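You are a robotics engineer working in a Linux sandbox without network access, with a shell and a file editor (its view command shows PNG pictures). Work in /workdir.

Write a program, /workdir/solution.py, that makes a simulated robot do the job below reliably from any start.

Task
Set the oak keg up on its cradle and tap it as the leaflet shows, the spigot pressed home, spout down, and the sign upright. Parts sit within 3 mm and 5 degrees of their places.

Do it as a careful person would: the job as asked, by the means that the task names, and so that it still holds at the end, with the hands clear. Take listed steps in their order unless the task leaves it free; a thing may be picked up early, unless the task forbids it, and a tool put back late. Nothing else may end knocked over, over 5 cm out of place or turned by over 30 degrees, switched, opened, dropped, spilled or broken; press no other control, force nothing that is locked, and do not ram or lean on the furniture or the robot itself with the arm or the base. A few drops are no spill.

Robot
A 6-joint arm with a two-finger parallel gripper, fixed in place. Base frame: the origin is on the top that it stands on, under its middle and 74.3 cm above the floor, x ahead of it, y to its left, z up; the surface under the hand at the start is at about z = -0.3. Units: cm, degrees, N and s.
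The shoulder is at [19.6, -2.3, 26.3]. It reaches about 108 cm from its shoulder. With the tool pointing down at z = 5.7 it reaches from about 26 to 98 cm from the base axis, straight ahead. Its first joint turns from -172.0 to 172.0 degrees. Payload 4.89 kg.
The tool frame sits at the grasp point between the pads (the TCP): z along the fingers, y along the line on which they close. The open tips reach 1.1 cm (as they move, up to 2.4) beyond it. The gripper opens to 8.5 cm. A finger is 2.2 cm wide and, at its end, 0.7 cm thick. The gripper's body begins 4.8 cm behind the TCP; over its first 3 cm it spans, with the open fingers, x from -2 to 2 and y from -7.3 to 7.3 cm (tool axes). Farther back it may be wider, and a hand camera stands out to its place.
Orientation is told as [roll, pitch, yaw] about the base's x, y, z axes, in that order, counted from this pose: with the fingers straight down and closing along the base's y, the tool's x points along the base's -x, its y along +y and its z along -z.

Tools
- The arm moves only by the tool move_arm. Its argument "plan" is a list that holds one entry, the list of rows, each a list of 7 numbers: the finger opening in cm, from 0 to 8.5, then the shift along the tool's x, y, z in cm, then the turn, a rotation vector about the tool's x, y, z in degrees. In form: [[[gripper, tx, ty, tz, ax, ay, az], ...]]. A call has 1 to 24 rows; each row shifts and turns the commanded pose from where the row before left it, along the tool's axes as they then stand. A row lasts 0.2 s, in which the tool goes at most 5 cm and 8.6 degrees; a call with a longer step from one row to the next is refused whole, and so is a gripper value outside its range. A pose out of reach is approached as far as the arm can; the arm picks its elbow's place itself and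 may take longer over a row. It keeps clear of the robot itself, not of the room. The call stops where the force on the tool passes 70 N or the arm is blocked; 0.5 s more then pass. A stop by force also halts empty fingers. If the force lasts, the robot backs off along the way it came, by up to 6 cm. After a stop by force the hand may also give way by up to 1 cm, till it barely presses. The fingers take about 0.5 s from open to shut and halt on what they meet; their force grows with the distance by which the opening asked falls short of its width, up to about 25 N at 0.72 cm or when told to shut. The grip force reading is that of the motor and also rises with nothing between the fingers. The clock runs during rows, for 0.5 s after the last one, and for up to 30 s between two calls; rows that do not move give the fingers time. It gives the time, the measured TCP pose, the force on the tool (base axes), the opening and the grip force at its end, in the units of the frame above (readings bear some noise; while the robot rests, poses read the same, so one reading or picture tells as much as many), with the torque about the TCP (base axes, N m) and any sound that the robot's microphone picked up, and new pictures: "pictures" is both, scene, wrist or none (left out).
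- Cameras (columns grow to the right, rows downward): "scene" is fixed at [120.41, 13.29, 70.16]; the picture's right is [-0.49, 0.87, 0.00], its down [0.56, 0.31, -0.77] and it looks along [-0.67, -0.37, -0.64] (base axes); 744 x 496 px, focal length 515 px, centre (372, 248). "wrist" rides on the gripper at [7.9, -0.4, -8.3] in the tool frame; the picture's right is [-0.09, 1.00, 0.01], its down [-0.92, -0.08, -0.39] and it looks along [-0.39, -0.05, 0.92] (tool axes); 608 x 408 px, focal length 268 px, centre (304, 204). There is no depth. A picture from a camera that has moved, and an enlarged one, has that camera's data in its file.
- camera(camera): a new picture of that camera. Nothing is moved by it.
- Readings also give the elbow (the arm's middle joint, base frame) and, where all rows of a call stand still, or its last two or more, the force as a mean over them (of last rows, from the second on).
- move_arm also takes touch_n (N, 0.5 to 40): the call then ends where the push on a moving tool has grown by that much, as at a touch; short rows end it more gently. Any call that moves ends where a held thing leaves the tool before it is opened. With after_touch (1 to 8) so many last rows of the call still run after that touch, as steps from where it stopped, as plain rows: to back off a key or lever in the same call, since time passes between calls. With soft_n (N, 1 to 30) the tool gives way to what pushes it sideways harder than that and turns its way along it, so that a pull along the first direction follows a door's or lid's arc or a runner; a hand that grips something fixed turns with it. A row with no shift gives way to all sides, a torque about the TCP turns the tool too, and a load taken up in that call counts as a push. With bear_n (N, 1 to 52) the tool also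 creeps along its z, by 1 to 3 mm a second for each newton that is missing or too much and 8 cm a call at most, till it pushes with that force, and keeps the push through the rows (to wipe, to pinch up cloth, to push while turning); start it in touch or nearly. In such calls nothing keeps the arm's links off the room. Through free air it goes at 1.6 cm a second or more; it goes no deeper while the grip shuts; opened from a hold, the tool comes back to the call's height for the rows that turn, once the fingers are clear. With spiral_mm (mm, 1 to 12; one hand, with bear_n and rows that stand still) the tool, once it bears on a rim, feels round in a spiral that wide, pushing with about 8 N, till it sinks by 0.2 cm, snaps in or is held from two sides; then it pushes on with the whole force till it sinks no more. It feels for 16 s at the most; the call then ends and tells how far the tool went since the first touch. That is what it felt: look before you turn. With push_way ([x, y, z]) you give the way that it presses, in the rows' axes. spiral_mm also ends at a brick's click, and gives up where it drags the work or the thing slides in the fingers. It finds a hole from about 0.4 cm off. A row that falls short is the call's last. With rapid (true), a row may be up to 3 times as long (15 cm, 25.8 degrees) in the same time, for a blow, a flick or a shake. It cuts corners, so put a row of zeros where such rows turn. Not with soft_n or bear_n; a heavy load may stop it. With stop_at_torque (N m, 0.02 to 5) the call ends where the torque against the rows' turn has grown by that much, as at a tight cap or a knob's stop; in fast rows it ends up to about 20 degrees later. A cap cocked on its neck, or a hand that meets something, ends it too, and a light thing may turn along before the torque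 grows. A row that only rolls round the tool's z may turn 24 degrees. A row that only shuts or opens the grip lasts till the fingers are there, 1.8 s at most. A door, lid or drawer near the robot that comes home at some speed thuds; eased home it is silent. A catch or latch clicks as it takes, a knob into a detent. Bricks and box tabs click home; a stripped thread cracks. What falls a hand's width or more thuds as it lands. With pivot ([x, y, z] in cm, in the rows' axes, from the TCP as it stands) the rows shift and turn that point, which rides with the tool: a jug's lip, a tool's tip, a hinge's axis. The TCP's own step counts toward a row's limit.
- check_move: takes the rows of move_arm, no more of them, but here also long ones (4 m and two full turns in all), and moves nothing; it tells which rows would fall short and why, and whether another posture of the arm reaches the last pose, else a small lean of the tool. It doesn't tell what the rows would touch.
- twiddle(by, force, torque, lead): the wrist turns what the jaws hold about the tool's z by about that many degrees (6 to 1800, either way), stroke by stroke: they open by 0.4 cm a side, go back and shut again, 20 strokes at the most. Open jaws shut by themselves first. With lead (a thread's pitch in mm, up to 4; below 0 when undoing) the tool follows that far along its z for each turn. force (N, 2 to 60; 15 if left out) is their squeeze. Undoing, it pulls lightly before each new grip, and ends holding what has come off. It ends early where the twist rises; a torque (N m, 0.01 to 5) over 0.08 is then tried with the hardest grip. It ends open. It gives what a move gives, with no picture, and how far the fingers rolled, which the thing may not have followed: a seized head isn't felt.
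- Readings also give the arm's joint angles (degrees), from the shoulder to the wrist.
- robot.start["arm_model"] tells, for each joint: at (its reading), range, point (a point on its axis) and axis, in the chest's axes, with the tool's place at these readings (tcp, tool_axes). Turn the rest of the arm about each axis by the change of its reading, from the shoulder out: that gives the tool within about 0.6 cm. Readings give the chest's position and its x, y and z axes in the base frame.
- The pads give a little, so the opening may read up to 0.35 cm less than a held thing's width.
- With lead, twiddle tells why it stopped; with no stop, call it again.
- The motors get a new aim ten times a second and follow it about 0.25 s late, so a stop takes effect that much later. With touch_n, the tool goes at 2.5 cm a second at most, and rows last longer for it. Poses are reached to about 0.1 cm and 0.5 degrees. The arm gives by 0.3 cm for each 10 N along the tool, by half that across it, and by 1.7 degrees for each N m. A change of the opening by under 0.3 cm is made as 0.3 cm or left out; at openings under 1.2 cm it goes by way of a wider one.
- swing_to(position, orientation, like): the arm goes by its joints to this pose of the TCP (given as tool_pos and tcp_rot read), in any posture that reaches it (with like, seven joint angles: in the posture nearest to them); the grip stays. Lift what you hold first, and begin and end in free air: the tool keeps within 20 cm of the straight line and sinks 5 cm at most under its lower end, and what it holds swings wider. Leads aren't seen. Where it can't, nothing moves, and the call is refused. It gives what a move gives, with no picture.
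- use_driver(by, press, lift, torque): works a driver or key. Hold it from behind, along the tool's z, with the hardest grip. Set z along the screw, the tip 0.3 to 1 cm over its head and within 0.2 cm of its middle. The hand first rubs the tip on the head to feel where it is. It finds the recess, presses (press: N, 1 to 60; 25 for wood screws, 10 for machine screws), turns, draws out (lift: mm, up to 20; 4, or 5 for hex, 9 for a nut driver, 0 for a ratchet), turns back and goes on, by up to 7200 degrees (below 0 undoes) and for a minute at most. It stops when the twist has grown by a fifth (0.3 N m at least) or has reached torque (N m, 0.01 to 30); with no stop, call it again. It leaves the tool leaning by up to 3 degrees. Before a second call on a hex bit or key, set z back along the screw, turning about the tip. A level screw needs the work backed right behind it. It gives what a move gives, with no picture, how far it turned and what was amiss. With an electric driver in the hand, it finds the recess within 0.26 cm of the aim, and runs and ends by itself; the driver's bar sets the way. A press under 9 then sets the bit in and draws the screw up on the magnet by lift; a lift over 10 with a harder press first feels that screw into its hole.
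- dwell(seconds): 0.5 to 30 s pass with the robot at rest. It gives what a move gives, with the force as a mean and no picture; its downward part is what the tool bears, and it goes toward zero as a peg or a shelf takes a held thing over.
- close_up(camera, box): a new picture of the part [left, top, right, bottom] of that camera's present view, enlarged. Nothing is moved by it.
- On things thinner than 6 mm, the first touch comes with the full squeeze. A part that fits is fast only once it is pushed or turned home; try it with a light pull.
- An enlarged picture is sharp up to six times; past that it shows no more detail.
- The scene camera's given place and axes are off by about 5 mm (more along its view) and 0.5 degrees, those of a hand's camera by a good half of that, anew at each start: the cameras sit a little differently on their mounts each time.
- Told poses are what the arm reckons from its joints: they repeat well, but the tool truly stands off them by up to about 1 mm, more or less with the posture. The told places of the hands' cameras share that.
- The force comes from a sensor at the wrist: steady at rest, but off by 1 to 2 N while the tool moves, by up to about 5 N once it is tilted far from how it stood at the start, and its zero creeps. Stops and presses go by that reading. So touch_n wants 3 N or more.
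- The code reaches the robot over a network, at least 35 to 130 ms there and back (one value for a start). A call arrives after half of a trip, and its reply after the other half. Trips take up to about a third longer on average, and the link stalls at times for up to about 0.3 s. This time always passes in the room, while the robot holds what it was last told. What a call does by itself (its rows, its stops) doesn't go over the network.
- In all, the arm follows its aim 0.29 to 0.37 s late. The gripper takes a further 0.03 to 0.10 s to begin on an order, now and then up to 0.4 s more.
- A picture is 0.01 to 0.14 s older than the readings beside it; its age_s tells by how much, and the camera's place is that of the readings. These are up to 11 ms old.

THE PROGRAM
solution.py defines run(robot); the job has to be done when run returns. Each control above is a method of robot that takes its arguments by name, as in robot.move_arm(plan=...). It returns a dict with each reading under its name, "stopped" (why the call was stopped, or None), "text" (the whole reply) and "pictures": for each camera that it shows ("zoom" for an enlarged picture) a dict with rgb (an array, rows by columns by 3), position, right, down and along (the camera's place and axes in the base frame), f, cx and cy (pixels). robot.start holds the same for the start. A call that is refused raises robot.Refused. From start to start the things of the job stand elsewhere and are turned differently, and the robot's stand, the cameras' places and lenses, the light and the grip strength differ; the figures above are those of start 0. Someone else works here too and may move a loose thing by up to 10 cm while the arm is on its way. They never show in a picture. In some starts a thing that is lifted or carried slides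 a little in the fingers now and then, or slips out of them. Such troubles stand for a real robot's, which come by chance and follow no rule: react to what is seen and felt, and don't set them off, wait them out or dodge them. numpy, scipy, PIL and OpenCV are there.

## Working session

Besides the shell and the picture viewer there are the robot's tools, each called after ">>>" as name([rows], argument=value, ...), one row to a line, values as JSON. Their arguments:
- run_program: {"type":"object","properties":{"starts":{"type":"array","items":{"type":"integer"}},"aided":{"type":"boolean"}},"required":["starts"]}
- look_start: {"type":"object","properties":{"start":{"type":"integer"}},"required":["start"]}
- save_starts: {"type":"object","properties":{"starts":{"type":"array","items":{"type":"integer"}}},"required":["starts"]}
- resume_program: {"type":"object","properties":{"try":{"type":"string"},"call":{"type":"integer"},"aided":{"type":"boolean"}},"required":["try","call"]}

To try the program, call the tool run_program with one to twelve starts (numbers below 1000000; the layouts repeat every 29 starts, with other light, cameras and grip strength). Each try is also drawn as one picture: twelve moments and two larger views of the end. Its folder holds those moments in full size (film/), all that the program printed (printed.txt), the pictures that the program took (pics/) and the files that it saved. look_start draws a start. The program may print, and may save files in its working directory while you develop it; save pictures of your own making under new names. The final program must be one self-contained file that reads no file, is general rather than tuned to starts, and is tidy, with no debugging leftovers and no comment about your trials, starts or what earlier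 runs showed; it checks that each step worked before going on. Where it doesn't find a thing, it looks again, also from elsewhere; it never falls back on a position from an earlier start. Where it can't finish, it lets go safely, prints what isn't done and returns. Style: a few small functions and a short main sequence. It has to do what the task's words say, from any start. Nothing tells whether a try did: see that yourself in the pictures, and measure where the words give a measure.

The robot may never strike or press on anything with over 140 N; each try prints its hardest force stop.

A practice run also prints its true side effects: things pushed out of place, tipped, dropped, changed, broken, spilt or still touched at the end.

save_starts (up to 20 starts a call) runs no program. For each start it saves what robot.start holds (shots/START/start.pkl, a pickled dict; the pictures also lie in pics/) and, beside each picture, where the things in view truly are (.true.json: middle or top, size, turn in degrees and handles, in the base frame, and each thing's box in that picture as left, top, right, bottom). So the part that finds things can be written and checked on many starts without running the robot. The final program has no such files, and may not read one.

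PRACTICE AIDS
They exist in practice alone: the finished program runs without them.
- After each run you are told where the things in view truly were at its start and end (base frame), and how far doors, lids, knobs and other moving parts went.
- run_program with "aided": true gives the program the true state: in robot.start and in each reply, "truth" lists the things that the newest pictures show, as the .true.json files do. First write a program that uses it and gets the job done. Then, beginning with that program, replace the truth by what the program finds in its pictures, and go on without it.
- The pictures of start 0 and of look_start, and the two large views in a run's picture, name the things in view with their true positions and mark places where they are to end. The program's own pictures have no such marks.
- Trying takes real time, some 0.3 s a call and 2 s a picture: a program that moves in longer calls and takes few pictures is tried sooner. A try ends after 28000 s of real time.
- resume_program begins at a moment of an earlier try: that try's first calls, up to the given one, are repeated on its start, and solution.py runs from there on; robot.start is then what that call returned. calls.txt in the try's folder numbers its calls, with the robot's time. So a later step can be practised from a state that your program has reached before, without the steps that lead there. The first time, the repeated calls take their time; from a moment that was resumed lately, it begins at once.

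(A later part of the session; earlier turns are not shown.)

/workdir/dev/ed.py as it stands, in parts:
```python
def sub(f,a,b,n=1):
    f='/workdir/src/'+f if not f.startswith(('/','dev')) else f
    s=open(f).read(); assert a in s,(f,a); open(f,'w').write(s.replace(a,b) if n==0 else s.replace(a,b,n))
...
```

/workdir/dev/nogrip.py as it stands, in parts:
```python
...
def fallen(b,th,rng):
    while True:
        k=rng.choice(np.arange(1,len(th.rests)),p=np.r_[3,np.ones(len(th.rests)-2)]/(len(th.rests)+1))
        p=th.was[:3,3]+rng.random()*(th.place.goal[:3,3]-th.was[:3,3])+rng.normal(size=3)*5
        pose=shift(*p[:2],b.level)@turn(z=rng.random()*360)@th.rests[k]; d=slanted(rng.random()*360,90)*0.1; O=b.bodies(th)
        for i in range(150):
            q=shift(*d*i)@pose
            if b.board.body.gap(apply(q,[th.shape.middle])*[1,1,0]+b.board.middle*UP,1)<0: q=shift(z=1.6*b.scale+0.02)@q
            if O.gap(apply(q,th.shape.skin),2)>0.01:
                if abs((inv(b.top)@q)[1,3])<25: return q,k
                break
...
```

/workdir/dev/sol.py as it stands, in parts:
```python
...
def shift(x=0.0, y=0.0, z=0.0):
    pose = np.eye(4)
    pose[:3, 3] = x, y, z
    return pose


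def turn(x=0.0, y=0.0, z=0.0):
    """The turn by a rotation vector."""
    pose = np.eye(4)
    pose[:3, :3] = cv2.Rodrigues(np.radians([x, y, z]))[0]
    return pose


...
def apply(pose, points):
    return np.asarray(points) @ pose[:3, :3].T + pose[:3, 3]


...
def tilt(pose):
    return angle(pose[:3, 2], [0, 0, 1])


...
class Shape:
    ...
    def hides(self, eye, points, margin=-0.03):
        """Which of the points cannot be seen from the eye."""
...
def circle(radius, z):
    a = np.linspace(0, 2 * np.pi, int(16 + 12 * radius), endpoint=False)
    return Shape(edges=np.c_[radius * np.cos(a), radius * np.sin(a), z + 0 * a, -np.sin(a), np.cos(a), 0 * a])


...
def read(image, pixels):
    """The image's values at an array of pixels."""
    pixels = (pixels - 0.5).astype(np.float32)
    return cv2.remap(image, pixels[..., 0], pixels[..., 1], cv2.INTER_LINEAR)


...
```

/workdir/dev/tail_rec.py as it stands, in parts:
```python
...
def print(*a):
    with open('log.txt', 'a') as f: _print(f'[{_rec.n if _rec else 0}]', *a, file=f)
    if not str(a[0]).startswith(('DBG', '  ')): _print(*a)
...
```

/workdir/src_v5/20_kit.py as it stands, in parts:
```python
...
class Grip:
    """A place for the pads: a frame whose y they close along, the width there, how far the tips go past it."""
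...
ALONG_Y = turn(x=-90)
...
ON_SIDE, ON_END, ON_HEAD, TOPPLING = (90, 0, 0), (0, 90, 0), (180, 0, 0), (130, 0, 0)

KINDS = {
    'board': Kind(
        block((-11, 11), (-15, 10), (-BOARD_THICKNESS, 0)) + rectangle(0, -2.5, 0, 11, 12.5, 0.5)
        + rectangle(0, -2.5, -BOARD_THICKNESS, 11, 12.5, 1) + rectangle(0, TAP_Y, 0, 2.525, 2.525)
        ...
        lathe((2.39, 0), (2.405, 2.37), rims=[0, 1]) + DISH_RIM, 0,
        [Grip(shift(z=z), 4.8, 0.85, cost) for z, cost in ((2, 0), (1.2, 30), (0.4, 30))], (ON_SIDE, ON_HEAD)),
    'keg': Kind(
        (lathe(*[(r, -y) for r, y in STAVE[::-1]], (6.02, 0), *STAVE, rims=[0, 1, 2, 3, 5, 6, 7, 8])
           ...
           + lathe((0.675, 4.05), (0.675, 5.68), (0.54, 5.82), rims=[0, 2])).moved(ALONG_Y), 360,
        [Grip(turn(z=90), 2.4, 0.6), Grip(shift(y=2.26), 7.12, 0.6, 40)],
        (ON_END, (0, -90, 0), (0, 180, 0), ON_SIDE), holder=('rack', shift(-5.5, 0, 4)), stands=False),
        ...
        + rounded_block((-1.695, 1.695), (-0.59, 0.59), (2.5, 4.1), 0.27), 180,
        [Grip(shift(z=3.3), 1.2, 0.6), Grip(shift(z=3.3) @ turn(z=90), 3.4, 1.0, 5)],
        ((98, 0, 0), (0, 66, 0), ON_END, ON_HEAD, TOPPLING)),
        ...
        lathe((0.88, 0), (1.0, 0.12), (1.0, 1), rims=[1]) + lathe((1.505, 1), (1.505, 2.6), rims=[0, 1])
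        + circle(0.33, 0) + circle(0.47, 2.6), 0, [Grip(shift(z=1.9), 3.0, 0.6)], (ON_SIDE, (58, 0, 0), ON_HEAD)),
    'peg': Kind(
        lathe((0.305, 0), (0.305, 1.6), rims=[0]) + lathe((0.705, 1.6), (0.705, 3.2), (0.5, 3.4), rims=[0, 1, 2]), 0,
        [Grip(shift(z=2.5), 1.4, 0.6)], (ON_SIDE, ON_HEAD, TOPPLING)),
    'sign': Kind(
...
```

```bash
cd /workdir && cat > tmp/e2.py <<'E'
from ed import *
sub('20_kit.py',"""        [Grip(shift(z=z), 4.8, 0.85, cost) for z, cost in ((2, 0), (1.2, 30), (0.4, 30))], (ON_SIDE, ON_HEAD)),""",
"""        [Grip(shift(z=z), 4.8, 0.85, cost) for z, cost in ((2, 0), (1.2, 30), (0.4, 30))]
        + [Grip(shift(1.6, 0, 1.185) @ ALONG_Y, 2.37, 0.7, MAKESHIFT)], (ON_SIDE, ON_HEAD)),""")
sub('20_kit.py',"""        [Grip(turn(z=90), 2.4, 0.6), Grip(shift(y=2.26), 7.12, 0.6, 40)],""",
"""        [Grip(turn(z=90), 2.4, 0.6), Grip(shift(y=2.26), 7.12, 0.6, 40), Grip(shift(z=-0.8) @ ALONG_Y, 4.0, 0.6, MAKESHIFT)]
        + [Grip(shift(y=y) @ turn(y=roll) @ turn(z=90), width, 0.5, MAKESHIFT)
           for y, width in ((2.7, 2.11), (5.4, 1.35)) for roll in (0, 90)],""")
sub('20_kit.py',"""        [Grip(shift(z=3.3), 1.2, 0.6), Grip(shift(z=3.3) @ turn(z=90), 3.4, 1.0, 5)],""",
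"""        [Grip(shift(z=3.3), 1.2, 0.6), Grip(shift(z=3.3) @ turn(z=90), 3.4, 1.0, 5), Grip(shift(z=2.05) @ ALONG_Y, 4.1, 0.4, MAKESHIFT)]
        + [Grip(shift(z=0.5) @ turn(z=yaw), 0.94, 0.3, MAKESHIFT) for yaw in (0, 90)],""")
sub('20_kit.py',"""        + circle(0.33, 0) + circle(0.47, 2.6), 0, [Grip(shift(z=1.9), 3.0, 0.6)], (ON_SIDE, (58, 0, 0), ON_HEAD)),""",
"""        + circle(0.33, 0) + circle(0.47, 2.6), 0,
        [Grip(shift(z=1.9), 3.0, 0.6), Grip(shift(z=1.3) @ ALONG_Y, 2.6, 0.6, MAKESHIFT)], (ON_SIDE, (58, 0, 0), ON_HEAD)),""")
sub('20_kit.py',"""        [Grip(shift(z=2.5), 1.4, 0.6)], (ON_SIDE, ON_HEAD, TOPPLING)),""",
"""        [Grip(shift(z=2.5), 1.4, 0.6), Grip(shift(z=1.7) @ ALONG_Y, 3.4, 0.5, MAKESHIFT), Grip(shift(z=0.3), 0.61, 0.5, MAKESHIFT)],
        (ON_SIDE, ON_HEAD, TOPPLING)),""")
sub('20_kit.py',"""

KINDS = {""","""
MAKESHIFT = 150         # the cost of a grip that only serves to get a thing out of a corner

KINDS = {""")
sub('dev/nogrip.py',"""        p=th.was""","""        if abs(tilt(th.rests[k])-130)<1: continue
        p=th.was""")
sub('dev/nogrip.py',"""<25: return""","""<25 and not O.hides(q[:3,3]+[0,0,900],apply(q,th.shape.corners),-0.7).any(): return""")
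E
./P tmp/e2.py; echo '{"most":1700}' > dev/cfg.json; ./build.sh; (./P dev/nogrip.py peg,handle,bung "range(1,20,2)" 6 a > tmp/o1.txt 2>&1 & ./P dev/nogrip.py dish,spigot,saddle,rail "range(1,20,2)" 6 b > tmp/o2.txt 2>&1; wait); cat tmp/o1.txt tmp/o2.txt;  ./P dev/plan_all.py $(seq 0 19)
```

```text
peg 10 of 60 1.2r1 3.2r1 3.5r1 5.0r1 9.1r1 11.0r1 15.5r1 17.3r1 17.5r1 19.2r1 145s
handle 3 of 60 1.0r2 7.3r1 9.5r1 13s
bung 1 of 60 11.2r1 39s
dish 2 of 60 5.1r1 5.2r2 61s
spigot 0 of 60 20s
saddle 2 of 60 1.2r1 17.4r1 10s
rail 1 of 60 17.3r1 7s
0 rail:0/0/0 rail:0/0/0 saddle:18/34/4 saddle:80/15/8L40 dish:0/0/9 keg:0/0/0 spigot:0/3/6 handle:9/0/7 bung:4/9/12 peg:0/0/8 sign:0/0/9
1 rail:0/0/0 rail:0/0/0 saddle:0/0/0 saddle:10/3/2 dish:4/0/12 keg:0/4/0 spigot:0/2/6 handle:9/0/6 bung:0/0/8 peg:0/0/8 sign:0/0/7
2 rail:0/0/0 rail:0/0/0 saddle:0/0/0 saddle:4/4/0 dish:0/2/9 keg:0/0/0 spigot:0/2/6 handle:5/0/10 bung:0/0/8 peg:0/8/8 sign:4/16/4
3 rail:0/3/0 rail:0/0/0 saddle:10/26/2 saddle:4/61/0F dish:0/0/9 keg:0/0/0 spigot:0/3/6 handle:28/26/5 bung:53/0/8L30 peg:0/0/8 sign:0/11/8
4 rail:0/12/0 rail:0/0/0 saddle:0/6/0 saddle:10/7/2 dish:0/0/9 keg:0/0/0 spigot:0/3/6 handle:NONE bung:30/3/11 peg:0/1/8 sign:0/6/8
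5 rail:0/0/0 rail:0/0/0 saddle:0/0/0 saddle:0/6/0 dish:38/6/8L30 keg:18/7/0 spigot:0/2/6 handle:5/32/10 bung:0/0/8 peg:0/0/8 sign:0/0/7
6 rail:4/2/9 rail:12/0/27 saddle:0/0/5 saddle:4/0/20 dish:38/0/19L30 keg:0/16/0 spigot:0/3/67F handle:9/0/46 bung:0/0/8 peg:0/0/8 sign:114/17/72FL10
7 rail:0/0/0 rail:4/15/0 saddle:0/0/0 saddle:0/0/0 dish:0/0/9 keg:0/0/0 spigot:0/3/6 handle:5/0/11 bung:0/0/8 peg:4/13/12 sign:4/0/5
8 rail:4/0/14 rail:4/7/5 saddle:0/0/11 saddle:4/0/29 dish:0/0/70F keg:0/11/4 spigot:0/2/66F handle:63/0/43L20 peg:0/2/8 sign:23/0/20
9 rail:0/0/0 rail:0/0/0 saddle:0/0/0 saddle:10/4/1 dish:4/0/12 keg:0/4/0 spigot:0/3/6 handle:5/0/11 bung:4/0/12 peg:0/0/8 sign:0/0/9
10 rail:4/0/0 rail:0/0/0 saddle:0/0/0 saddle:55/97/12TL20 dish:4/0/12 keg:0/0/0 spigot:0/3/6 handle:5/18/10 bung:4/11/12 peg:4/2/12 sign:4/14/5
11 rail:0/0/0 rail:0/0/0 saddle:0/0/0 saddle:12/19/1 dish:0/0/9 keg:0/0/0 spigot:0/2/6 handle:5/0/9 bung:0/0/8 peg:30/2/10 sign:4/19/4
12 rail:10/16/0 rail:0/5/0 saddle:4/27/0 saddle:0/0/0 dish:0/3/9 keg:0/0/0 spigot:0/2/6 handle:15/7/4 bung:0/0/8 peg:0/4/8 sign:4/0/6
13 rail:0/0/0 rail:0/3/0 saddle:4/28/0 saddle:10/9/2 dish:0/0/9 keg:0/0/0 spigot:0/3/6 handle:15/67/11F bung:0/0/8 peg:4/29/12 sign:0/8/28
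14 rail:0/7/0 rail:0/0/0 saddle:18/7/4 saddle:22/29/9 dish:30/15/5 keg:0/0/0 spigot:0/2/6 handle:5/0/9 bung:0/0/8 peg:0/1/8 sign:4/14/5
15 rail:0/2/0 rail:10/7/0 saddle:0/4/0 saddle:133/5/20L60 dish:30/0/4 keg:0/0/0 spigot:0/2/7 handle:5/19/9 bung:0/0/8 peg:30/10/10 sign:4/0/4
16 rail:4/7/0 rail:4/23/0 saddle:0/0/0 saddle:0/0/0 dish:0/0/9 keg:0/0/0 spigot:0/3/6 handle:9/6/7 bung:63/11/8L40 peg:0/10/8 sign:0/1/7
17 rail:0/0/0 rail:4/4/0 saddle:0/0/0 saddle:23/62/2T dish:0/0/9 keg:0/0/0 spigot:0/3/6 handle:23/50/26T bung:0/3/8 peg:0/0/8 sign:4/18/5
18 rail:0/0/0 rail:0/1/0 saddle:0/8/0 saddle:4/14/0 dish:0/0/9 keg:0/0/0 spigot:0/2/6 handle:33/83/4FL40 bung:0/0/8 peg:30/35/11 sign:4/8/4
19 rail:0/0/0 rail:4/6/0 saddle:0/9/0 saddle:0/0/0 dish:0/0/9 keg:0/0/0 spigot:0/3/6 handle:9/8/7 bung:0/0/8 peg:4/0/12 sign:4/0/5
```

>>> run_program(starts=[4,5,7,8,10,11], aided=true)

```text
start 4: the program ran to its end; ended at 966 s after 717 calls; force stops 0; side effects: none; picture: runs/036_start4/film.png
truly, at the start (base frame, cm): cradle rail middle [40.2, 2.6, 1.3], turned 84.0 degrees; cradle saddle middle [27.4, -29.1, 2.0], turned -179.0 degrees; cradle rail middle [32.7, -45.9, 1.3], turned -3.0 degrees; cradle saddle middle [31.6, -13.5, 2.0], turned -175.0 degrees; small oak keg middle [78.0, -16.6, 7.0], turned -173.0 degrees; spigot handle middle [48.5, -17.0, 2.1], turned 70.0 degrees; wooden bung middle [103.6, -20.1, 0.7], turned 76.0 degrees; vent peg middle [39.8, -21.7, 1.0], turned -76.0 degrees; copper drip dish middle [90.7, -27.7, 0.6], turned -51.0 degrees; chalk sign middle [16.2, -34.5, 2.4], turned -173.0 degrees; wooden spigot middle [38.2, -35.9, 2.4], turned -173.0 degrees; keg leaflet middle [65.2, -47.2, 11.7], turned -169.0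 degrees
truly, at the end (base frame, cm): cradle rail middle [49.1, -21.3, 2.1], turned 97.0 degrees; cradle saddle middle [52.8, -16.5, 3.9], turned 7.0 degrees; cradle rail middle [57.5, -20.3, 2.1], turned -83.0 degrees; cradle saddle middle [53.8, -25.0, 3.9], turned -173.0 degrees; small oak keg middle [53.3, -20.7, 10.8], turned -173.0 degrees; spigot handle middle [52.0, -10.2, 8.7], turned -173.0 degrees; wooden bung middle [53.3, -20.8, 17.9], turned 119.0 degrees; vent peg middle [53.4, -20.8, 19.2], turned -97.0 degrees; copper drip dish middle [51.9, -10.1, 1.3], turned -115.0 degrees; chalk sign middle [45.5, -9.5, 2.8], turned -173.0 degrees; wooden spigot middle [52.3, -12.3, 6.5], turned -173.0 degrees
The keg is set up and tapped.
real 818 s, robot 679 s, cpu 106

start 5: the program ran to its end; ended at 888 s after 623 calls; force stops 0; side effects: none; picture: runs/036_start5/film.png
truly, at the start (base frame, cm): cradle rail middle [63.0, -9.6, 1.1], turned -125.0 degrees; cradle saddle middle [54.9, -58.7, 1.9], turned 86.0 degrees; cradle rail middle [52.8, -27.7, 1.1], turned 134.0 degrees; cradle saddle middle [30.0, -26.8, 1.9], turned -4.0 degrees; small oak keg middle [105.2, -25.5, 7.0], turned -178.0 degrees; spigot handle middle [44.8, -41.6, 1.2], turned 90.0 degrees; wooden bung middle [88.1, -4.3, 0.5], turned -31.0 degrees; vent peg middle [67.7, -36.9, 0.9], turned 44.0 degrees; copper drip dish middle [100.1, -37.7, 0.4], turned 26.0 degrees; chalk sign middle [42.1, -37.9, 2.3], turned -178.0 degrees; wooden spigot middle [64.0, -41.3, 2.2], turned -178.0 degrees
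truly, at the end (base frame, cm): cradle rail middle [84.6, -27.3, 1.9], turned -88.0 degrees; cradle saddle middle [80.1, -23.1, 3.8], turned 2.0 degrees; cradle rail middle [75.9, -27.6, 1.9], turned 92.0 degrees; cradle saddle middle [80.4, -31.8, 3.8], turned -178.0 degrees; small oak keg middle [80.3, -27.5, 10.8], turned -178.0 degrees; spigot handle middle [79.9, -16.7, 8.7], turned -178.0 degrees; wooden bung middle [80.3, -27.5, 18.1], turned -58.0 degrees; vent peg middle [80.4, -27.5, 19.4], turned 129.0 degrees; copper drip dish middle [79.8, -16.5, 1.1], turned -74.0 degrees; chalk sign middle [73.2, -15.3, 2.6], turned 2.0 degrees; wooden spigot middle [80.0, -18.8, 6.4], turned -178.0 degrees
The keg is set up and tapped.
real 765 s, robot 629 s, cpu 90

start 7: the program ran to its end; ended at 849 s after 623 calls; force stops 0; side effects: none; picture: runs/036_start7/film.png
truly, at the start (base frame, cm): cradle rail middle [29.4, -33.0, 1.2], turned -10.0 degrees; cradle saddle middle [52.7, -13.6, 1.8], turned -161.0 degrees; cradle rail middle [32.2, -13.6, 1.2], turned -169.0 degrees; cradle saddle middle [20.1, -59.2, 1.8], turned 159.0 degrees; small oak keg middle [74.1, -36.0, 6.8], turned 175.0 degrees; spigot handle middle [26.1, -53.6, 1.2], turned 57.0 degrees; wooden bung middle [60.1, -47.6, 0.5], turned 97.0 degrees; vent peg middle [6.5, -35.7, 0.9], turned 52.0 degrees; copper drip dish middle [75.5, -17.3, 0.4], turned -75.0 degrees; chalk sign middle [10.0, -40.3, 2.2], turned 175.0 degrees; wooden spigot middle [31.1, -46.4, 2.2], turned 175.0 degrees
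truly, at the end (base frame, cm): cradle rail middle [45.0, -34.2, 1.9], turned -95.0 degrees; cradle saddle middle [49.6, -30.4, 3.7], turned 175.0 degrees; cradle rail middle [53.4, -35.0, 1.9], turned 85.0 degrees; cradle saddle middle [48.8, -38.8, 3.7], turned -5.0 degrees; small oak keg middle [49.2, -34.7, 10.5], turned 175.0 degrees; spigot handle middle [50.2, -24.2, 8.4], turned -6.0 degrees; wooden bung middle [49.3, -34.7, 17.5], turned 106.0 degrees; vent peg middle [49.3, -34.7, 18.8], turned 12.0 degrees; copper drip dish middle [50.1, -24.2, 1.2], turned -127.0 degrees; chalk sign middle [43.9, -22.2, 2.6], turned -5.0 degrees; wooden spigot middle [50.0, -26.3, 6.2], turned 175.0 degrees
the rail is not where it was
The keg is set up and tapped.
real 730 s, robot 602 s, cpu 86

start 8: the program ran to its end; ended at 992 s after 629 calls; force stops 0; side effects: none; picture: runs/036_start8/film.png
truly, at the start (base frame, cm): cradle rail middle [65.5, -40.8, 1.8], turned -115.0 degrees; cradle saddle middle [39.8, -29.4, 2.5], turned -71.0 degrees; cradle rail middle [19.5, -32.5, 1.8], turned 18.0 degrees; cradle saddle middle [29.4, -48.5, 2.5], turned 135.0 degrees; small oak keg middle [31.4, 16.8, 7.7], turned -84.0 degrees; spigot handle middle [53.9, -33.2, 1.8], turned -35.0 degrees; vent peg middle [46.8, -51.8, 1.5], turned -96.0 degrees; copper drip dish middle [45.1, 7.0, 1.0], turned 93.0 degrees; chalk sign middle [48.1, -45.3, 2.9], turned -84.0 degrees; wooden spigot middle [50.1, -23.1, 2.9], turned -84.0 degrees; keg leaflet middle [63.3, -4.5, 12.7], turned -78.0 degrees
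truly, at the end (base frame, cm): cradle rail middle [34.6, -3.6, 2.6], turned -174.0 degrees; cradle saddle middle [30.6, -8.5, 4.5], turned -84.0 degrees; cradle rail middle [35.5, -12.4, 2.6], turned 6.0 degrees; cradle saddle middle [39.5, -7.6, 4.5], turned 96.0 degrees; small oak keg middle [35.1, -8.0, 11.6], turned -84.0 degrees; spigot handle middle [24.1, -9.2, 9.5], turned -84.0 degrees; wooden bung middle [35.1, -8.1, 19.1], turned 59.0 degrees; vent peg middle [35.2, -8.2, 20.5], turned 87.0 degrees; copper drip dish middle [24.0, -9.1, 1.8], turned 85.0 degrees; chalk sign middle [23.2, -15.9, 3.3], turned -84.0 degrees; wooden spigot middle [26.3, -9.0, 7.2], turned -84.0 degrees; keg leaflet middle [63.3, -4.5, 12.7], turned -78.0 degrees
The keg is set up and tapped.
real 797 s, robot 650 s, cpu 102

start 10: the program ran to its end; ended at 1108 s after 718 calls; force stops 0; side effects: none; picture: runs/036_start10/film.png
truly, at the start (base frame, cm): cradle rail middle [98.5, -7.7, 1.6], turned 5.0 degrees; cradle saddle middle [61.8, -39.4, 2.3], turned 91.0 degrees; cradle rail middle [78.0, -35.7, 1.6], turned -34.0 degrees; cradle saddle middle [106.0, -25.1, 2.3], turned 66.0 degrees; small oak keg middle [40.2, 7.9, 7.3], turned -41.0 degrees; spigot handle middle [87.1, -10.2, 1.6], turned 39.0 degrees; wooden bung middle [30.0, 17.9, 0.9], turned -124.0 degrees; vent peg middle [68.4, 2.3, 1.3], turned -78.0 degrees; copper drip dish middle [38.0, -13.0, 0.8], turned -98.0 degrees; chalk sign middle [95.0, -25.7, 2.7], turned -41.0 degrees; wooden spigot middle [81.2, -8.4, 2.7], turned -41.0 degrees; keg leaflet middle [74.1, 19.2, 12.5], turned -46.0 degrees
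truly, at the end (base frame, cm): cradle rail middle [63.0, -10.3, 2.3], turned 49.0 degrees; cradle saddle middle [57.1, -10.8, 4.1], turned -41.0 degrees; cradle rail middle [56.6, -4.8, 2.3], turned 49.0 degrees; cradle saddle middle [62.6, -4.4, 4.1], turned 139.0 degrees; small oak keg middle [59.9, -7.6, 11.0], turned -41.0 degrees; spigot handle middle [53.1, -15.6, 8.9], turned 139.0 degrees; wooden bung middle [59.9, -7.6, 18.1], turned -87.0 degrees; vent peg middle [68.4, 2.3, 1.3], turned -78.0 degrees; copper drip dish middle [53.0, -15.6, 1.6], turned 134.0 degrees; chalk sign middle [95.0, -25.7, 2.7], turned -41.0 degrees; wooden spigot middle [54.4, -14.0, 6.7], turned -41.0 degrees
the handle has slipped out
no grip takes the spigot to its place
Not fitted: spigot, peg, sign
real 879 s, robot 678 s, cpu 169

start 11: the program ran to its end; ended at 1028 s after 710 calls; force stops 0; side effects: none; picture: runs/036_start11/film.png
truly, at the start (base frame, cm): cradle rail middle [10.9, -68.2, 2.0], turned -73.0 degrees; cradle saddle middle [14.5, -88.8, 2.7], turned -67.0 degrees; cradle rail middle [23.2, -79.1, 2.0], turned -81.0 degrees; cradle saddle middle [35.8, -83.1, 2.7], turned 171.0 degrees; small oak keg middle [30.0, -25.1, 7.9], turned -94.0 degrees; spigot handle middle [46.6, -79.1, 2.0], turned 176.0 degrees; wooden bung middle [43.6, -14.8, 1.3], turned -43.0 degrees; vent peg middle [31.0, -93.3, 1.7], turned 26.0 degrees; copper drip dish middle [52.8, -15.3, 1.2], turned -139.0 degrees; chalk sign middle [35.7, -89.1, 3.1], turned -94.0 degrees; wooden spigot middle [41.5, -67.6, 3.1], turned -94.0 degrees; keg leaflet middle [54.5, -42.7, 12.4], turned -99.0 degrees
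truly, at the end (base frame, cm): cradle rail middle [29.7, -45.7, 2.7], turned -4.0 degrees; cradle saddle middle [25.0, -49.8, 4.6], turned -94.0 degrees; cradle rail middle [29.1, -54.5, 2.7], turned -4.0 degrees; cradle saddle middle [33.8, -50.4, 4.6], turned -94.0 degrees; small oak keg middle [29.5, -50.1, 11.8], turned -94.0 degrees; spigot handle middle [18.5, -49.3, 9.6], turned 86.0 degrees; wooden bung middle [29.5, -50.2, 19.2], turned -81.0 degrees; vent peg middle [29.5, -50.2, 20.6], turned -10.0 degrees; copper drip dish middle [18.5, -49.3, 2.0], turned -137.0 degrees; chalk sign middle [16.5, -55.8, 3.5], turned 86.0 degrees; wooden spigot middle [20.7, -49.5, 7.3], turned -94.0 degrees; keg leaflet middle [54.5, -42.7, 12.4], turned -99.0 degrees
the dish is not where it was
the dish has slipped out
the bung is not where it was
The keg is set up and tapped.
real 841 s, robot 693 s, cpu 109
```

```bash
cd /workdir && ./S 036; W=150 ./L 036_start10 | awk -F'[][]' '$2>=620' | grep -v "register\|neighbour" | head -70
```

```text
## 036_start10
keg.84 o.70 rac.84 rai.9 rai.88 sad.93 sad.88 sta.85 spi.94 sig.27 t.27 sig.69 t.88 dis.93 o.80 bun.94 peg.9 han.95 han t.36 han.0 han.0 han.31 t.31 han.22 t.56 han.21 t.04 han.2 t.9 | hold min 0.69
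166:rail 197:rail spiral 240:saddle 272:saddle 304:dish 337:keg 369:spigot J <snap> pull -0.37 415:handle 
  431 STOP stopped in row 10: the held thing left the tool; the commanded po <thud> 
  431 the handle has slipped out 536:handle 571:handle 620:bung 669:keg[0.22 0.29 0.53] 716:spigot[0.33 0.34 0.65] 
  716 no grip takes the spigot to its place final keg [0.18 0.26 0.7] True final spigot [0.33 0.34 0.65] True final sign [38.5 38.5 0.22] True final bung [0.17 0.19 0.59] True final peg [22.3 22.31 0.48] True final handle [0.21 0.22 0.2] True 
  718 Not fitted: spigot, peg, sign 
  718 real 879 s, robot 678 s, cpu 169
## 036_start11
keg.88 o.70 rac.85 rai.94 rai.91 sad.93 sad.93 sta.81 spi.96 sig.92 dis.96 o.80 bun.94 peg.9 han.96 dis.91 o.80 dis.94 o.80 | hold min 0.71
160:rail 194:rail 225:saddle 256:saddle 288:dish 
  293 the dish is not where it was 326:dish 
  339 STOP stopped in row 8: the held thing left the tool; the commanded pos <thud> 
  339 the dish has slipped out 371:dish 405:keg 
  409 the bung is not where it was 416:keg 447:spigot <snap> pull -0.29 pull -0.08 494:handle 544:bung 593:peg 649:sign final handle [0.25 0.27 0.51] True 
  710 The keg is set up and tapped. 
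  710 real 841 s, robot 693 s, cpu 109
## 036_start4
keg.83 o.70 rac.92 rai.86 rai.88 sad.95 sad.91 sta.78 spi.94 sig.41 t.52 sig.24 t.38 sig.06 t.9 dis.94 o.80 bun.94 peg.94 han.88 | hold min 0.65
177:rail 213:rail spiral 250:rail 282:saddle 316:saddle 348:dish 381:keg 414:spigot <snap> pull -0.36 459:handle J J 508:bung 556:peg 612:sign 667:keg[0.23 0.29 0.39] final saddle [0.17 0.19 0.4] True final saddle [0.18 0.19 0.26] True final sign [0.2 0.21 0.17] True final handle [0.24 0.26 1.24] True 
  717 The keg is set up and tapped. 
  717 real 818 s, robot 679 s, cpu 106
## 036_start5
keg.85 o.36 rac.84 rai.91 rai.93 sad.93 sad.89 sta.91 spi.93 sig.91 dis.94 o.80 bun.94 peg.92 han.93 | hold min 0.71
165:rail 196:rail spiral 230:saddle 263:saddle 294:dish 328:keg 359:spigot J <snap> pull -0.45 pull -0.26 408:handle 457:bung 508:peg 565:sign final handle [0.17 0.18 0.81] True 
  623 The keg is set up and tapped. 
  623 real 765 s, robot 629 s, cpu 90
## 036_start7
keg.84 o.70 rac.87 rai.93 rai.88 sad.87 sad.91 sta.85 spi.94 sig.86 dis.95 o.80 bun.93 peg.94 han.95 | hold min 0.7
159:rail spiral 193:rail 
  198 the rail is not where it was 206:rail 238:saddle 271:saddle 302:dish 335:keg 368:spigot <snap> pull -0.88 pull -0.13 417:handle 464:bung 511:peg 564:sign final keg [0.17 0.21 0.24] True final handle [0.16 0.16 0.26] True 
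  623 The keg is set up and tapped. 
  623 real 730 s, robot 602 s, cpu 86
## 036_start8
keg.79 o.70 rac.86 rai.86 rai.9 sad.9 sad.91 sta.86 spi.93 sig.89 dis.89 o.78 bun.94 peg.92 han.94 | hold min 0.67
161:rail 195:rail spiral 229:saddle 260:saddle 292:dish 330:keg 362:spigot <snap> pull -0.19 pull -0.16 416:handle 463:bung 512:peg 567:sign spiral final sign [0.19 0.21 0.61] True final handle [0.16 0.17 0.93] True 
  629 The keg is set up and tapped. 
  629 real 797 s, robot 650 s, cpu 102
[620] also keg [0. 0.05 -0.03 -0.2 0.02 0.13] 0.83
[620] also spigot [0.02 0.06 -0.03 0.14 1.06 0.37] 0.74
[620] seen handle [-0.05 -0.15 0.04 -0.32 -0.28 -0.47] 0.87
[620] inspected handle [-0.03 -0.15 0.08 -0.4 -0.25 -0.22]
[620] ==== bung [42.89 42.91 0.84]
[625] before bung [0.07 -0.1 0.02 0.13 0.13 0.04] 0.89 lean 10 cost 19 10
[627] grip 2.71 2.82 [-0.22 -0.79 0.84] None
[630] hold [0.02 0.05 0.02 0.13 1.08 0.03] 0.66 0.78 0.81
[636] hold [-0.04 -0. 0.03 0.29 0.29 -0.01] 0.79 0.82 0.78
[636] base [-0.01 -0.04 0.05 0.01 -0.04 -0.18] 0.72
[637] over [0.09 0.01 1.66 0.25 0.17 -0.] [0. -0.2 1.1]
[639] hold [-0.03 0.02 -0.02 0.15 -0.02 0.01] 0.72 0.83 0.81
[639] base [-0.01 -0.04 0.03 0.47 0.17 -0.04] 0.67
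[642] over [-0.07 0.05 1.25 0.18 0.14 -0.04] [-0.1 -0.9 0.7]
[643] step [-0.06 0.04 1.05] [0. -0.2 -0.5] 
[644] step [-0.06 0.01 0.8] [-0.2 -0.4 -0.1] 
[645] step [-0.06 0.04 0.74] [-0.2 -0.8 2.3] 
[646] step [-0.06 0.08 0.59] [-0.1 -0.7 4.] 
[647] step [-0.06 0.09 0.54] [0.1 -2. 7.] 
[648] step [-0.03 0.12 0.43] [-0.8 -0.9 8.6] 
[649] step [-0. 0.11 0.34] [-0.1 -3.9 12.2] 
[650] step [-0.02 0.09 0.24] [-1.7 -2.8 14.2] 
[651] step [-0.03 0.14 0.15] [-0.4 -5.1 16.9] 
[652] step [-0.01 0.1 0.02] [-1.5 -3.9 19.3] 
[653] step [-0.02 0.1 0.] [-1.9 -4.3 23.3] 
[654] step [-0.02 0.11 -0.01] [-1.6 -5.9 28.5] 
[655] step [-0.02 0.11 -0.02] [-1.5 -7.2 33.4] 
[669] also keg [0.04 0. -0.06 0.11 -0.41 -0.14] 0.84
[669] seen bung [-0.04 0. -0.05 -0.55 -1.21 2.64] 0.92
[669] inspected bung [0.03 0.08 0.05 -0.61 -0.37 -0.]
[669] ==== keg [0.22 0.29 0.53]
[674] before keg [0.03 -0.07 0.04 -0.06 0.01 -0.09] 0.87 lean 1 cost 16 9
[676] grip 3.6 3.76 [-0.44 -0.99 0.54] None
[679] hold [-0.03 0.04 0.04 -0.07 0.49 0.17] 0.7 0.82 0.81
[685] hold [-0.01 -0.02 0.03 -0.03 0.22 0.01] 0.8 0.82 0.8
[685] base [0.04 0.01 0.01 0. 0.01 -0.14] 0.58
[686] over [-0.03 -0.01 2.07 -0.04 0.02 0.11] [-0.3 -0.4 -4.7]
[688] hold [-0.01 -0.03 -0.03 -0.05 -0.16 -0.07] 0.77 0.82 0.8
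[688] base [0.04 0. 0.01 0. 0.01 -0.13] 0.57
[690] over [0.09 -0.02 1.7 -0.11 -0.23 -0.06] [-0.3 -0.9 -4.3]
[691] down [0.07 -0.03 -0.05 -0.08 -0.14 -0.06] [0.1 -0.6 -4.8]
[707] also spigot [-0. 0.13 -0.01 0. 0.04 0.08] 0.6
[707] also handle [-0.01 -0.05 -0.01 0.26 0.37 0.29] 0.88
[707] also bung [-0.08 -0.06 -0.02 0.63 0.03 -0.] 0.91
[707] neck 0.85 0.58
[716] necks [(0, 0.68), (5, 0.43), (355, 0.38)]
[716] seen keg [-0.02 0.06 -0.12 0.18 -0.57 0.11] 0.88
[716] inspected keg [0.1 0.04 -0.16 0.1 -0.69 -0.09]
[716] ==== spigot [0.33 0.34 0.65]
[716] no grip takes the spigot to its place
[718] final keg [0.18 0.26 0.7] True
[718] final rail [0.08 0.13 0.44] True
[718] final rail [0.07 0.12 0.46] True
[718] final saddle [0.15 0.17 0.26] True
[718] final saddle [0.13 0.14 0.21] True
[718] final spigot [0.33 0.34 0.65] True
[718] final sign [38.5 38.5 0.22] True
[718] final dish [0.13 0.14 0.24] True
[718] final bung [0.17 0.19 0.59] True
[718] final peg [22.3 22.31 0.48] True
[718] final handle [0.21 0.22 0.2] True
[718] Not fitted: spigot, peg, sign
[718] real 879 s, robot 678 s, cpu 169
```

```bash
cd /workdir && W=150 ./L 036_start7 | awk -F'[][]' '$2>=385 && $2<=417' | grep -v "register\|neighbour"; W=150 ./L 036_start10 | awk -F'[][]' '$2>=425 && $2<=536' | grep -v "register\|neighbour"; W=150 ./L 036_start4 | awk -F'[][]' '$2>=225 && $2<=250' | grep -v "register\|neighbour"; grep -h "inspected" runs/036*/log.txt | awk '{print $4}' | sort | uniq -c | head -0; cat dev/slides.py
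```

```text
[385] over [0.03 -2.48 0.02 -0.11 0.07 -0.22] [0.2 0.3 -0.2]
[387] hold [0. -0. -0.02 -0.17 0.12 -0.09] 0.8 0.82 0.82
[387] base [0.05 0.04 0.17 -0. 0. 0.] 0.6
[389] over [-0.06 -2.04 0. 0.12 0.3 0.19] [0.3 -0.3 -0.1]
[390] step [0.02 -1.86 0.01] [0.3 -0. 0.] 
[391] step [-0.02 -1.66 -0.] [0.3 0.1 -0.] 
[392] step [-0.03 -1.44 -0.] [0.7 -0.4 0.1] 
[393] step [0.02 -1.24 -0.01] [0.2 0.3 0.1] 
[394] step [-0. -1.03 0.03] [0.1 0.2 -0.2] 
[395] step [-0.03 -0.85 0.02] [0.3 0.1 -0.2] 
[396] step [0.05 -0.63 0.02] [0. 0.1 -0.2] 
[397] step [0.01 -0.43 0.01] [0.1 0.2 0.1] 
[398] step [-0.04 -0.25 0.05] [0.3 -0.2 -0.5] 
[399] step [0.04 -0.06 0.01] [0. -2.2 -0.1] 
[400] step [0. 0.08 0.02] [0.1 -2.1 0.] 
[401] step [-0.07 0.27 0.02] [0.2 -3. -1.] 
[402] step [-0.04 0.55 -0.] [0.2 -2.5 -1.] 
[403] SOUND heard: snap
[403] step [-0.01 0.7 0.02] [1.7 -2.9 -0.8] 
[403] pull -0.8833166912330735
[404] pull -0.13056708610901574
[417] also keg [-0. -0.09 0.07 -0.18 0.21 -0.04] 0.8
[417] seen spigot [-0.08 0.04 -0.16 0.43 -0.27 -0.1] 0.91
[417] inspected spigot [-0.05 -0.11 -0.05 0.33 -0.19 0.02]
[417] ==== handle [38.72 39.86 61.73]
[429] hold [-0.03 0.12 -0.01 1.67 0.13 0.05] 0.79 0.81 0.85
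[431] STOP stopped in row 10: the held thing left the tool; the commanded pose is now the measured one
[431] SOUND heard: thud
[431] the handle has slipped out
[437] seen handle [-0. 0.19 -0.13 -0.29 0.06 0.09] 0.0
[460] found handle [2] 0 [85.53 -11.59 0.55] 15.2
[460] tumbled handle 0.36 [84.08 -12.92 3.24] 9.4
[460] found handle [2] 0.0 [80.65 -12.67 1.66] 0.0
[460] found handle [2] 0.0 [82.65 -14.47 1.66] 0.0
[468] found handle [2] 0.31 [67.74 -14.25 1.25] 4.3
[468] tumbled handle 0.31 [68.65 -13.06 2.92] 21.5
[474] seen handle [-0.05 0.06 0.02 -0.02 0.15 -0.07] 0.02
[521] found handle [2] 0.22 [105.64 -51.08 1.61] 13.8
[521] tumbled handle 0.56 [103.13 -54.06 1.26] 16.4
[528] found handle [2] 0.21 [128.38 -24.67 1.32] 4.5
[528] tumbled handle 0.04 [123.47 -29.77 1.96] 13.0
[536] found handle [2] 0.2 [68.12 -28.26 1.64] 4.7
[536] tumbled handle 0.9 [68.16 -27.89 1.] 63.1
[536] ==== handle [20.92 22.81 101.65]
[230] hold [-0. -0.04 0.01 -0.15 0.05 -0.16] 0.77 0.82 0.83
[230] base [0.01 -0.04 -0.01 0.1 -0.01 0.01] 0.86
[231] over [0.04 0.01 1.5 0.07 -0.28 -0.02] [-0.5 0. -0.5]
[233] hold [0.01 -0.02 0.01 -0.05 -0.04 -0.] 0.85 0.83 0.84
[233] base [0.03 -0.04 -0.02 0.1 0. 0.02] 0.86
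[237] over [0.02 0.02 1.04 0.31 -0.02 -0.12] [-0.5 -0.1 -0.2]
[238] down [-0.03 -0.01 0.75 0.31 0.08 -0.12] [-0.1 -0.2 0.2]
[239] down [-0.03 -0.01 0.75 0.31 0.08 -0.02] [-0.5 -0.2 0.4]
[240] STOP stopped in row 2: it sank and bears again, or is held from two sides; the commanded pose is now the measured one
[240] spiral [-0.14 -0.08 -0.03 0.31 0.08 -0.12] [-0.74 1.03 6.63]
[250] seen rail [0.08 0.09 -0.04 -0.41 0.03 0.15] 0.85
[250] inspected rail [-0.1 -0.01 -0.08 -0.1 0.01 0.04]
[250] ==== rail [25.44 26.29 13.44]
# slides.py run: true pose of held things in the tool frame, when it changes
from st import *
for run in sys.argv[1:]:
  st,calls=load(sorted(glob.glob(f'/workdir/runs/{run}*'))[-1].split('/')[-1]); last=None; a=Arm.__new__(Arm)
  for n,(nm,kw,r) in enumerate(calls,1):
    if nm!='move_arm': continue
    a.reading=r
    if kw['plan'][0][0][0]>0 or r['width']<0.2: last=None; continue
    T=[t for t in r.get('truth') or [] if 'leaf' not in t['name']]
    if last is None:
        t=min(T,key=lambda t:norm(np.array(t['centre'])-a.tool[:3,3])-(7 if 'keg' in t['name'] else 0),default=None)
    else: t=min([t for t in T if t['name']==last[0]],key=lambda t:norm(np.array(t['centre'])-a.tool[:3,3]),default=None)
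    if t is None: continue
    c=apply(inv(a.tool),t['centre'])
    if last is not None and norm(c-last[1])>0.2: print(run,n,t['name'],'slid',c-last[1],'tilt',t['tilt'],'tool',round(180-tilt(a.tool)),'t',round(r['time_s']-last[2],1))
    if last is None or norm(c-last[1])>0.2: last=(t['name'],c,r['time_s'] if last is None else last[2])
```

```bash
cd /workdir && cat > tmp/q9.py <<'E'
import re,glob
for f in sorted(glob.glob('/workdir/runs/0[123]*/log.txt')):
    L=open(f).read().split('\n')
    for i,l in enumerate(L):
        if 'heard: snap' in l:
            out=[]
            for m in L[max(i-8,0):i+2]:
                if 'DBG step' in m:
                    try: p,F=[list(map(float,x.split())) for x in re.findall(r'\[([-\d. ]+)\]',m)[1:3]]
                    except Exception: continue
                    if p[1]>-0.35: out.append(f'{p[1]:.2f}:{-F[1]:.1f}({F[0]:.0f},{F[2]:.0f})')
            print(f.split('/')[-2],*out)
E
./P tmp/q9.py
```

```text
013_start7 -0.22:0.1(-0,-0) -0.03:-0.1(-0,-1) 0.07:0.3(0,-0) 0.22:2.1(-0,-1) 0.42:1.6(0,-0)
014_start7 -0.31:-0.0(0,-0) -0.14:1.6(0,-0) 0.05:2.5(0,-0) 0.24:2.5(0,-1) 0.52:3.4(1,1)
015_start7 -0.28:-0.4(-1,-0) -0.12:1.8(-0,-0) 0.13:2.2(-0,-1) 0.29:2.6(-0,-1) 0.44:3.5(-0,-0)
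019_start0 -0.22:-0.1(-0,1) -0.12:1.7(-1,1) 0.06:2.2(-1,1) 0.30:3.5(-2,-0)
019_start8 -0.34:0.0(0,-0) -0.17:1.5(-0,-0) 0.04:1.4(-0,-1)
020_start0 -0.29:-0.6(-1,1) -0.13:1.9(-0,1) 0.01:2.4(0,0) 0.23:3.7(0,-0)
021_start1 -0.21:0.2(0,0) -0.09:3.1(-0,-0) 0.05:2.7(-0,0)
021_start10 -0.31:1.1(0,-0) -0.12:2.3(-0,-1) 0.09:3.1(0,-0) 0.24:4.2(-0,-0)
021_start2 -0.27:-0.8(-0,0) -0.18:0.6(-0,0) 0.02:2.7(-0,-0) 0.24:3.0(-0,-0)
021_start8 -0.18:0.8(-1,0) 0.01:2.7(-2,0)
022_start3 -0.30:0.2(-0,0) -0.15:3.1(-0,1) 0.02:3.5(-0,1) 0.22:3.3(-0,0) 0.41:4.5(-0,0)
022_start6 -0.28:-0.2(-0,0) -0.14:1.8(-0,-0) 0.10:1.6(0,-1)
022_start8 -0.34:-0.3(-1,-0) -0.16:0.7(-1,0) 0.01:2.4(-0,-0) 0.20:3.0(0,-1)
022_start9 -0.24:0.3(0,-0) -0.07:2.2(0,0) 0.14:2.8(-0,0) 0.36:1.4(0,-0)
030_start14 -0.25:0.1(-0,0) -0.05:2.4(-1,0) 0.18:0.8(-0,-1)
030_start18 -0.15:0.2(-0,-1) -0.01:3.0(-0,-0) 0.23:3.2(-0,-1)
030_start3 -0.24:0.3(-0,0) -0.15:3.1(-0,0) 0.06:2.9(-0,-0) 0.32:2.5(-0,-0)
035_start11 -0.33:0.1(0,-0) -0.19:0.2(0,-0) -0.02:2.6(0,-0) 0.18:3.3(0,-1)
035_start12 -0.14:1.9(0,-0) 0.05:1.4(0,-2)
035_start15 -0.23:1.3(0,0) -0.04:1.1(0,-0)
035_start17 -0.26:0.6(-0,0) -0.14:2.9(-0,0) 0.04:3.1(-0,0) 0.28:1.5(-0,-0)
035_start6 -0.30:-0.1(-0,0) -0.11:1.5(-0,-0) 0.12:1.2(-0,-1)
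036_start10 -0.28:-0.1(0,-0) -0.10:1.5(1,-0) 0.13:1.5(0,-0)
036_start11 -0.29:0.5(1,-1) -0.19:1.7(1,-1) 0.08:3.2(1,1)
036_start4 -0.26:0.1(-0,0) -0.13:-0.0(-0,-0) 0.02:2.9(-0,0) 0.28:3.1(-0,-0)
036_start5 -0.33:-0.1(-1,0) -0.14:-0.1(-1,0) -0.04:3.1(-0,0) 0.11:3.7(-1,0) 0.28:4.2(-0,0)
036_start7 -0.25:0.2(0,-0) -0.06:2.2(0,-0) 0.08:2.1(0,0) 0.27:3.0(0,-1) 0.55:2.5(0,-1) 0.70:2.9(2,-1)
036_start8 -0.18:0.2(0,-0) -0.00:3.0(0,-0) 0.17:2.6(0,-0)
```

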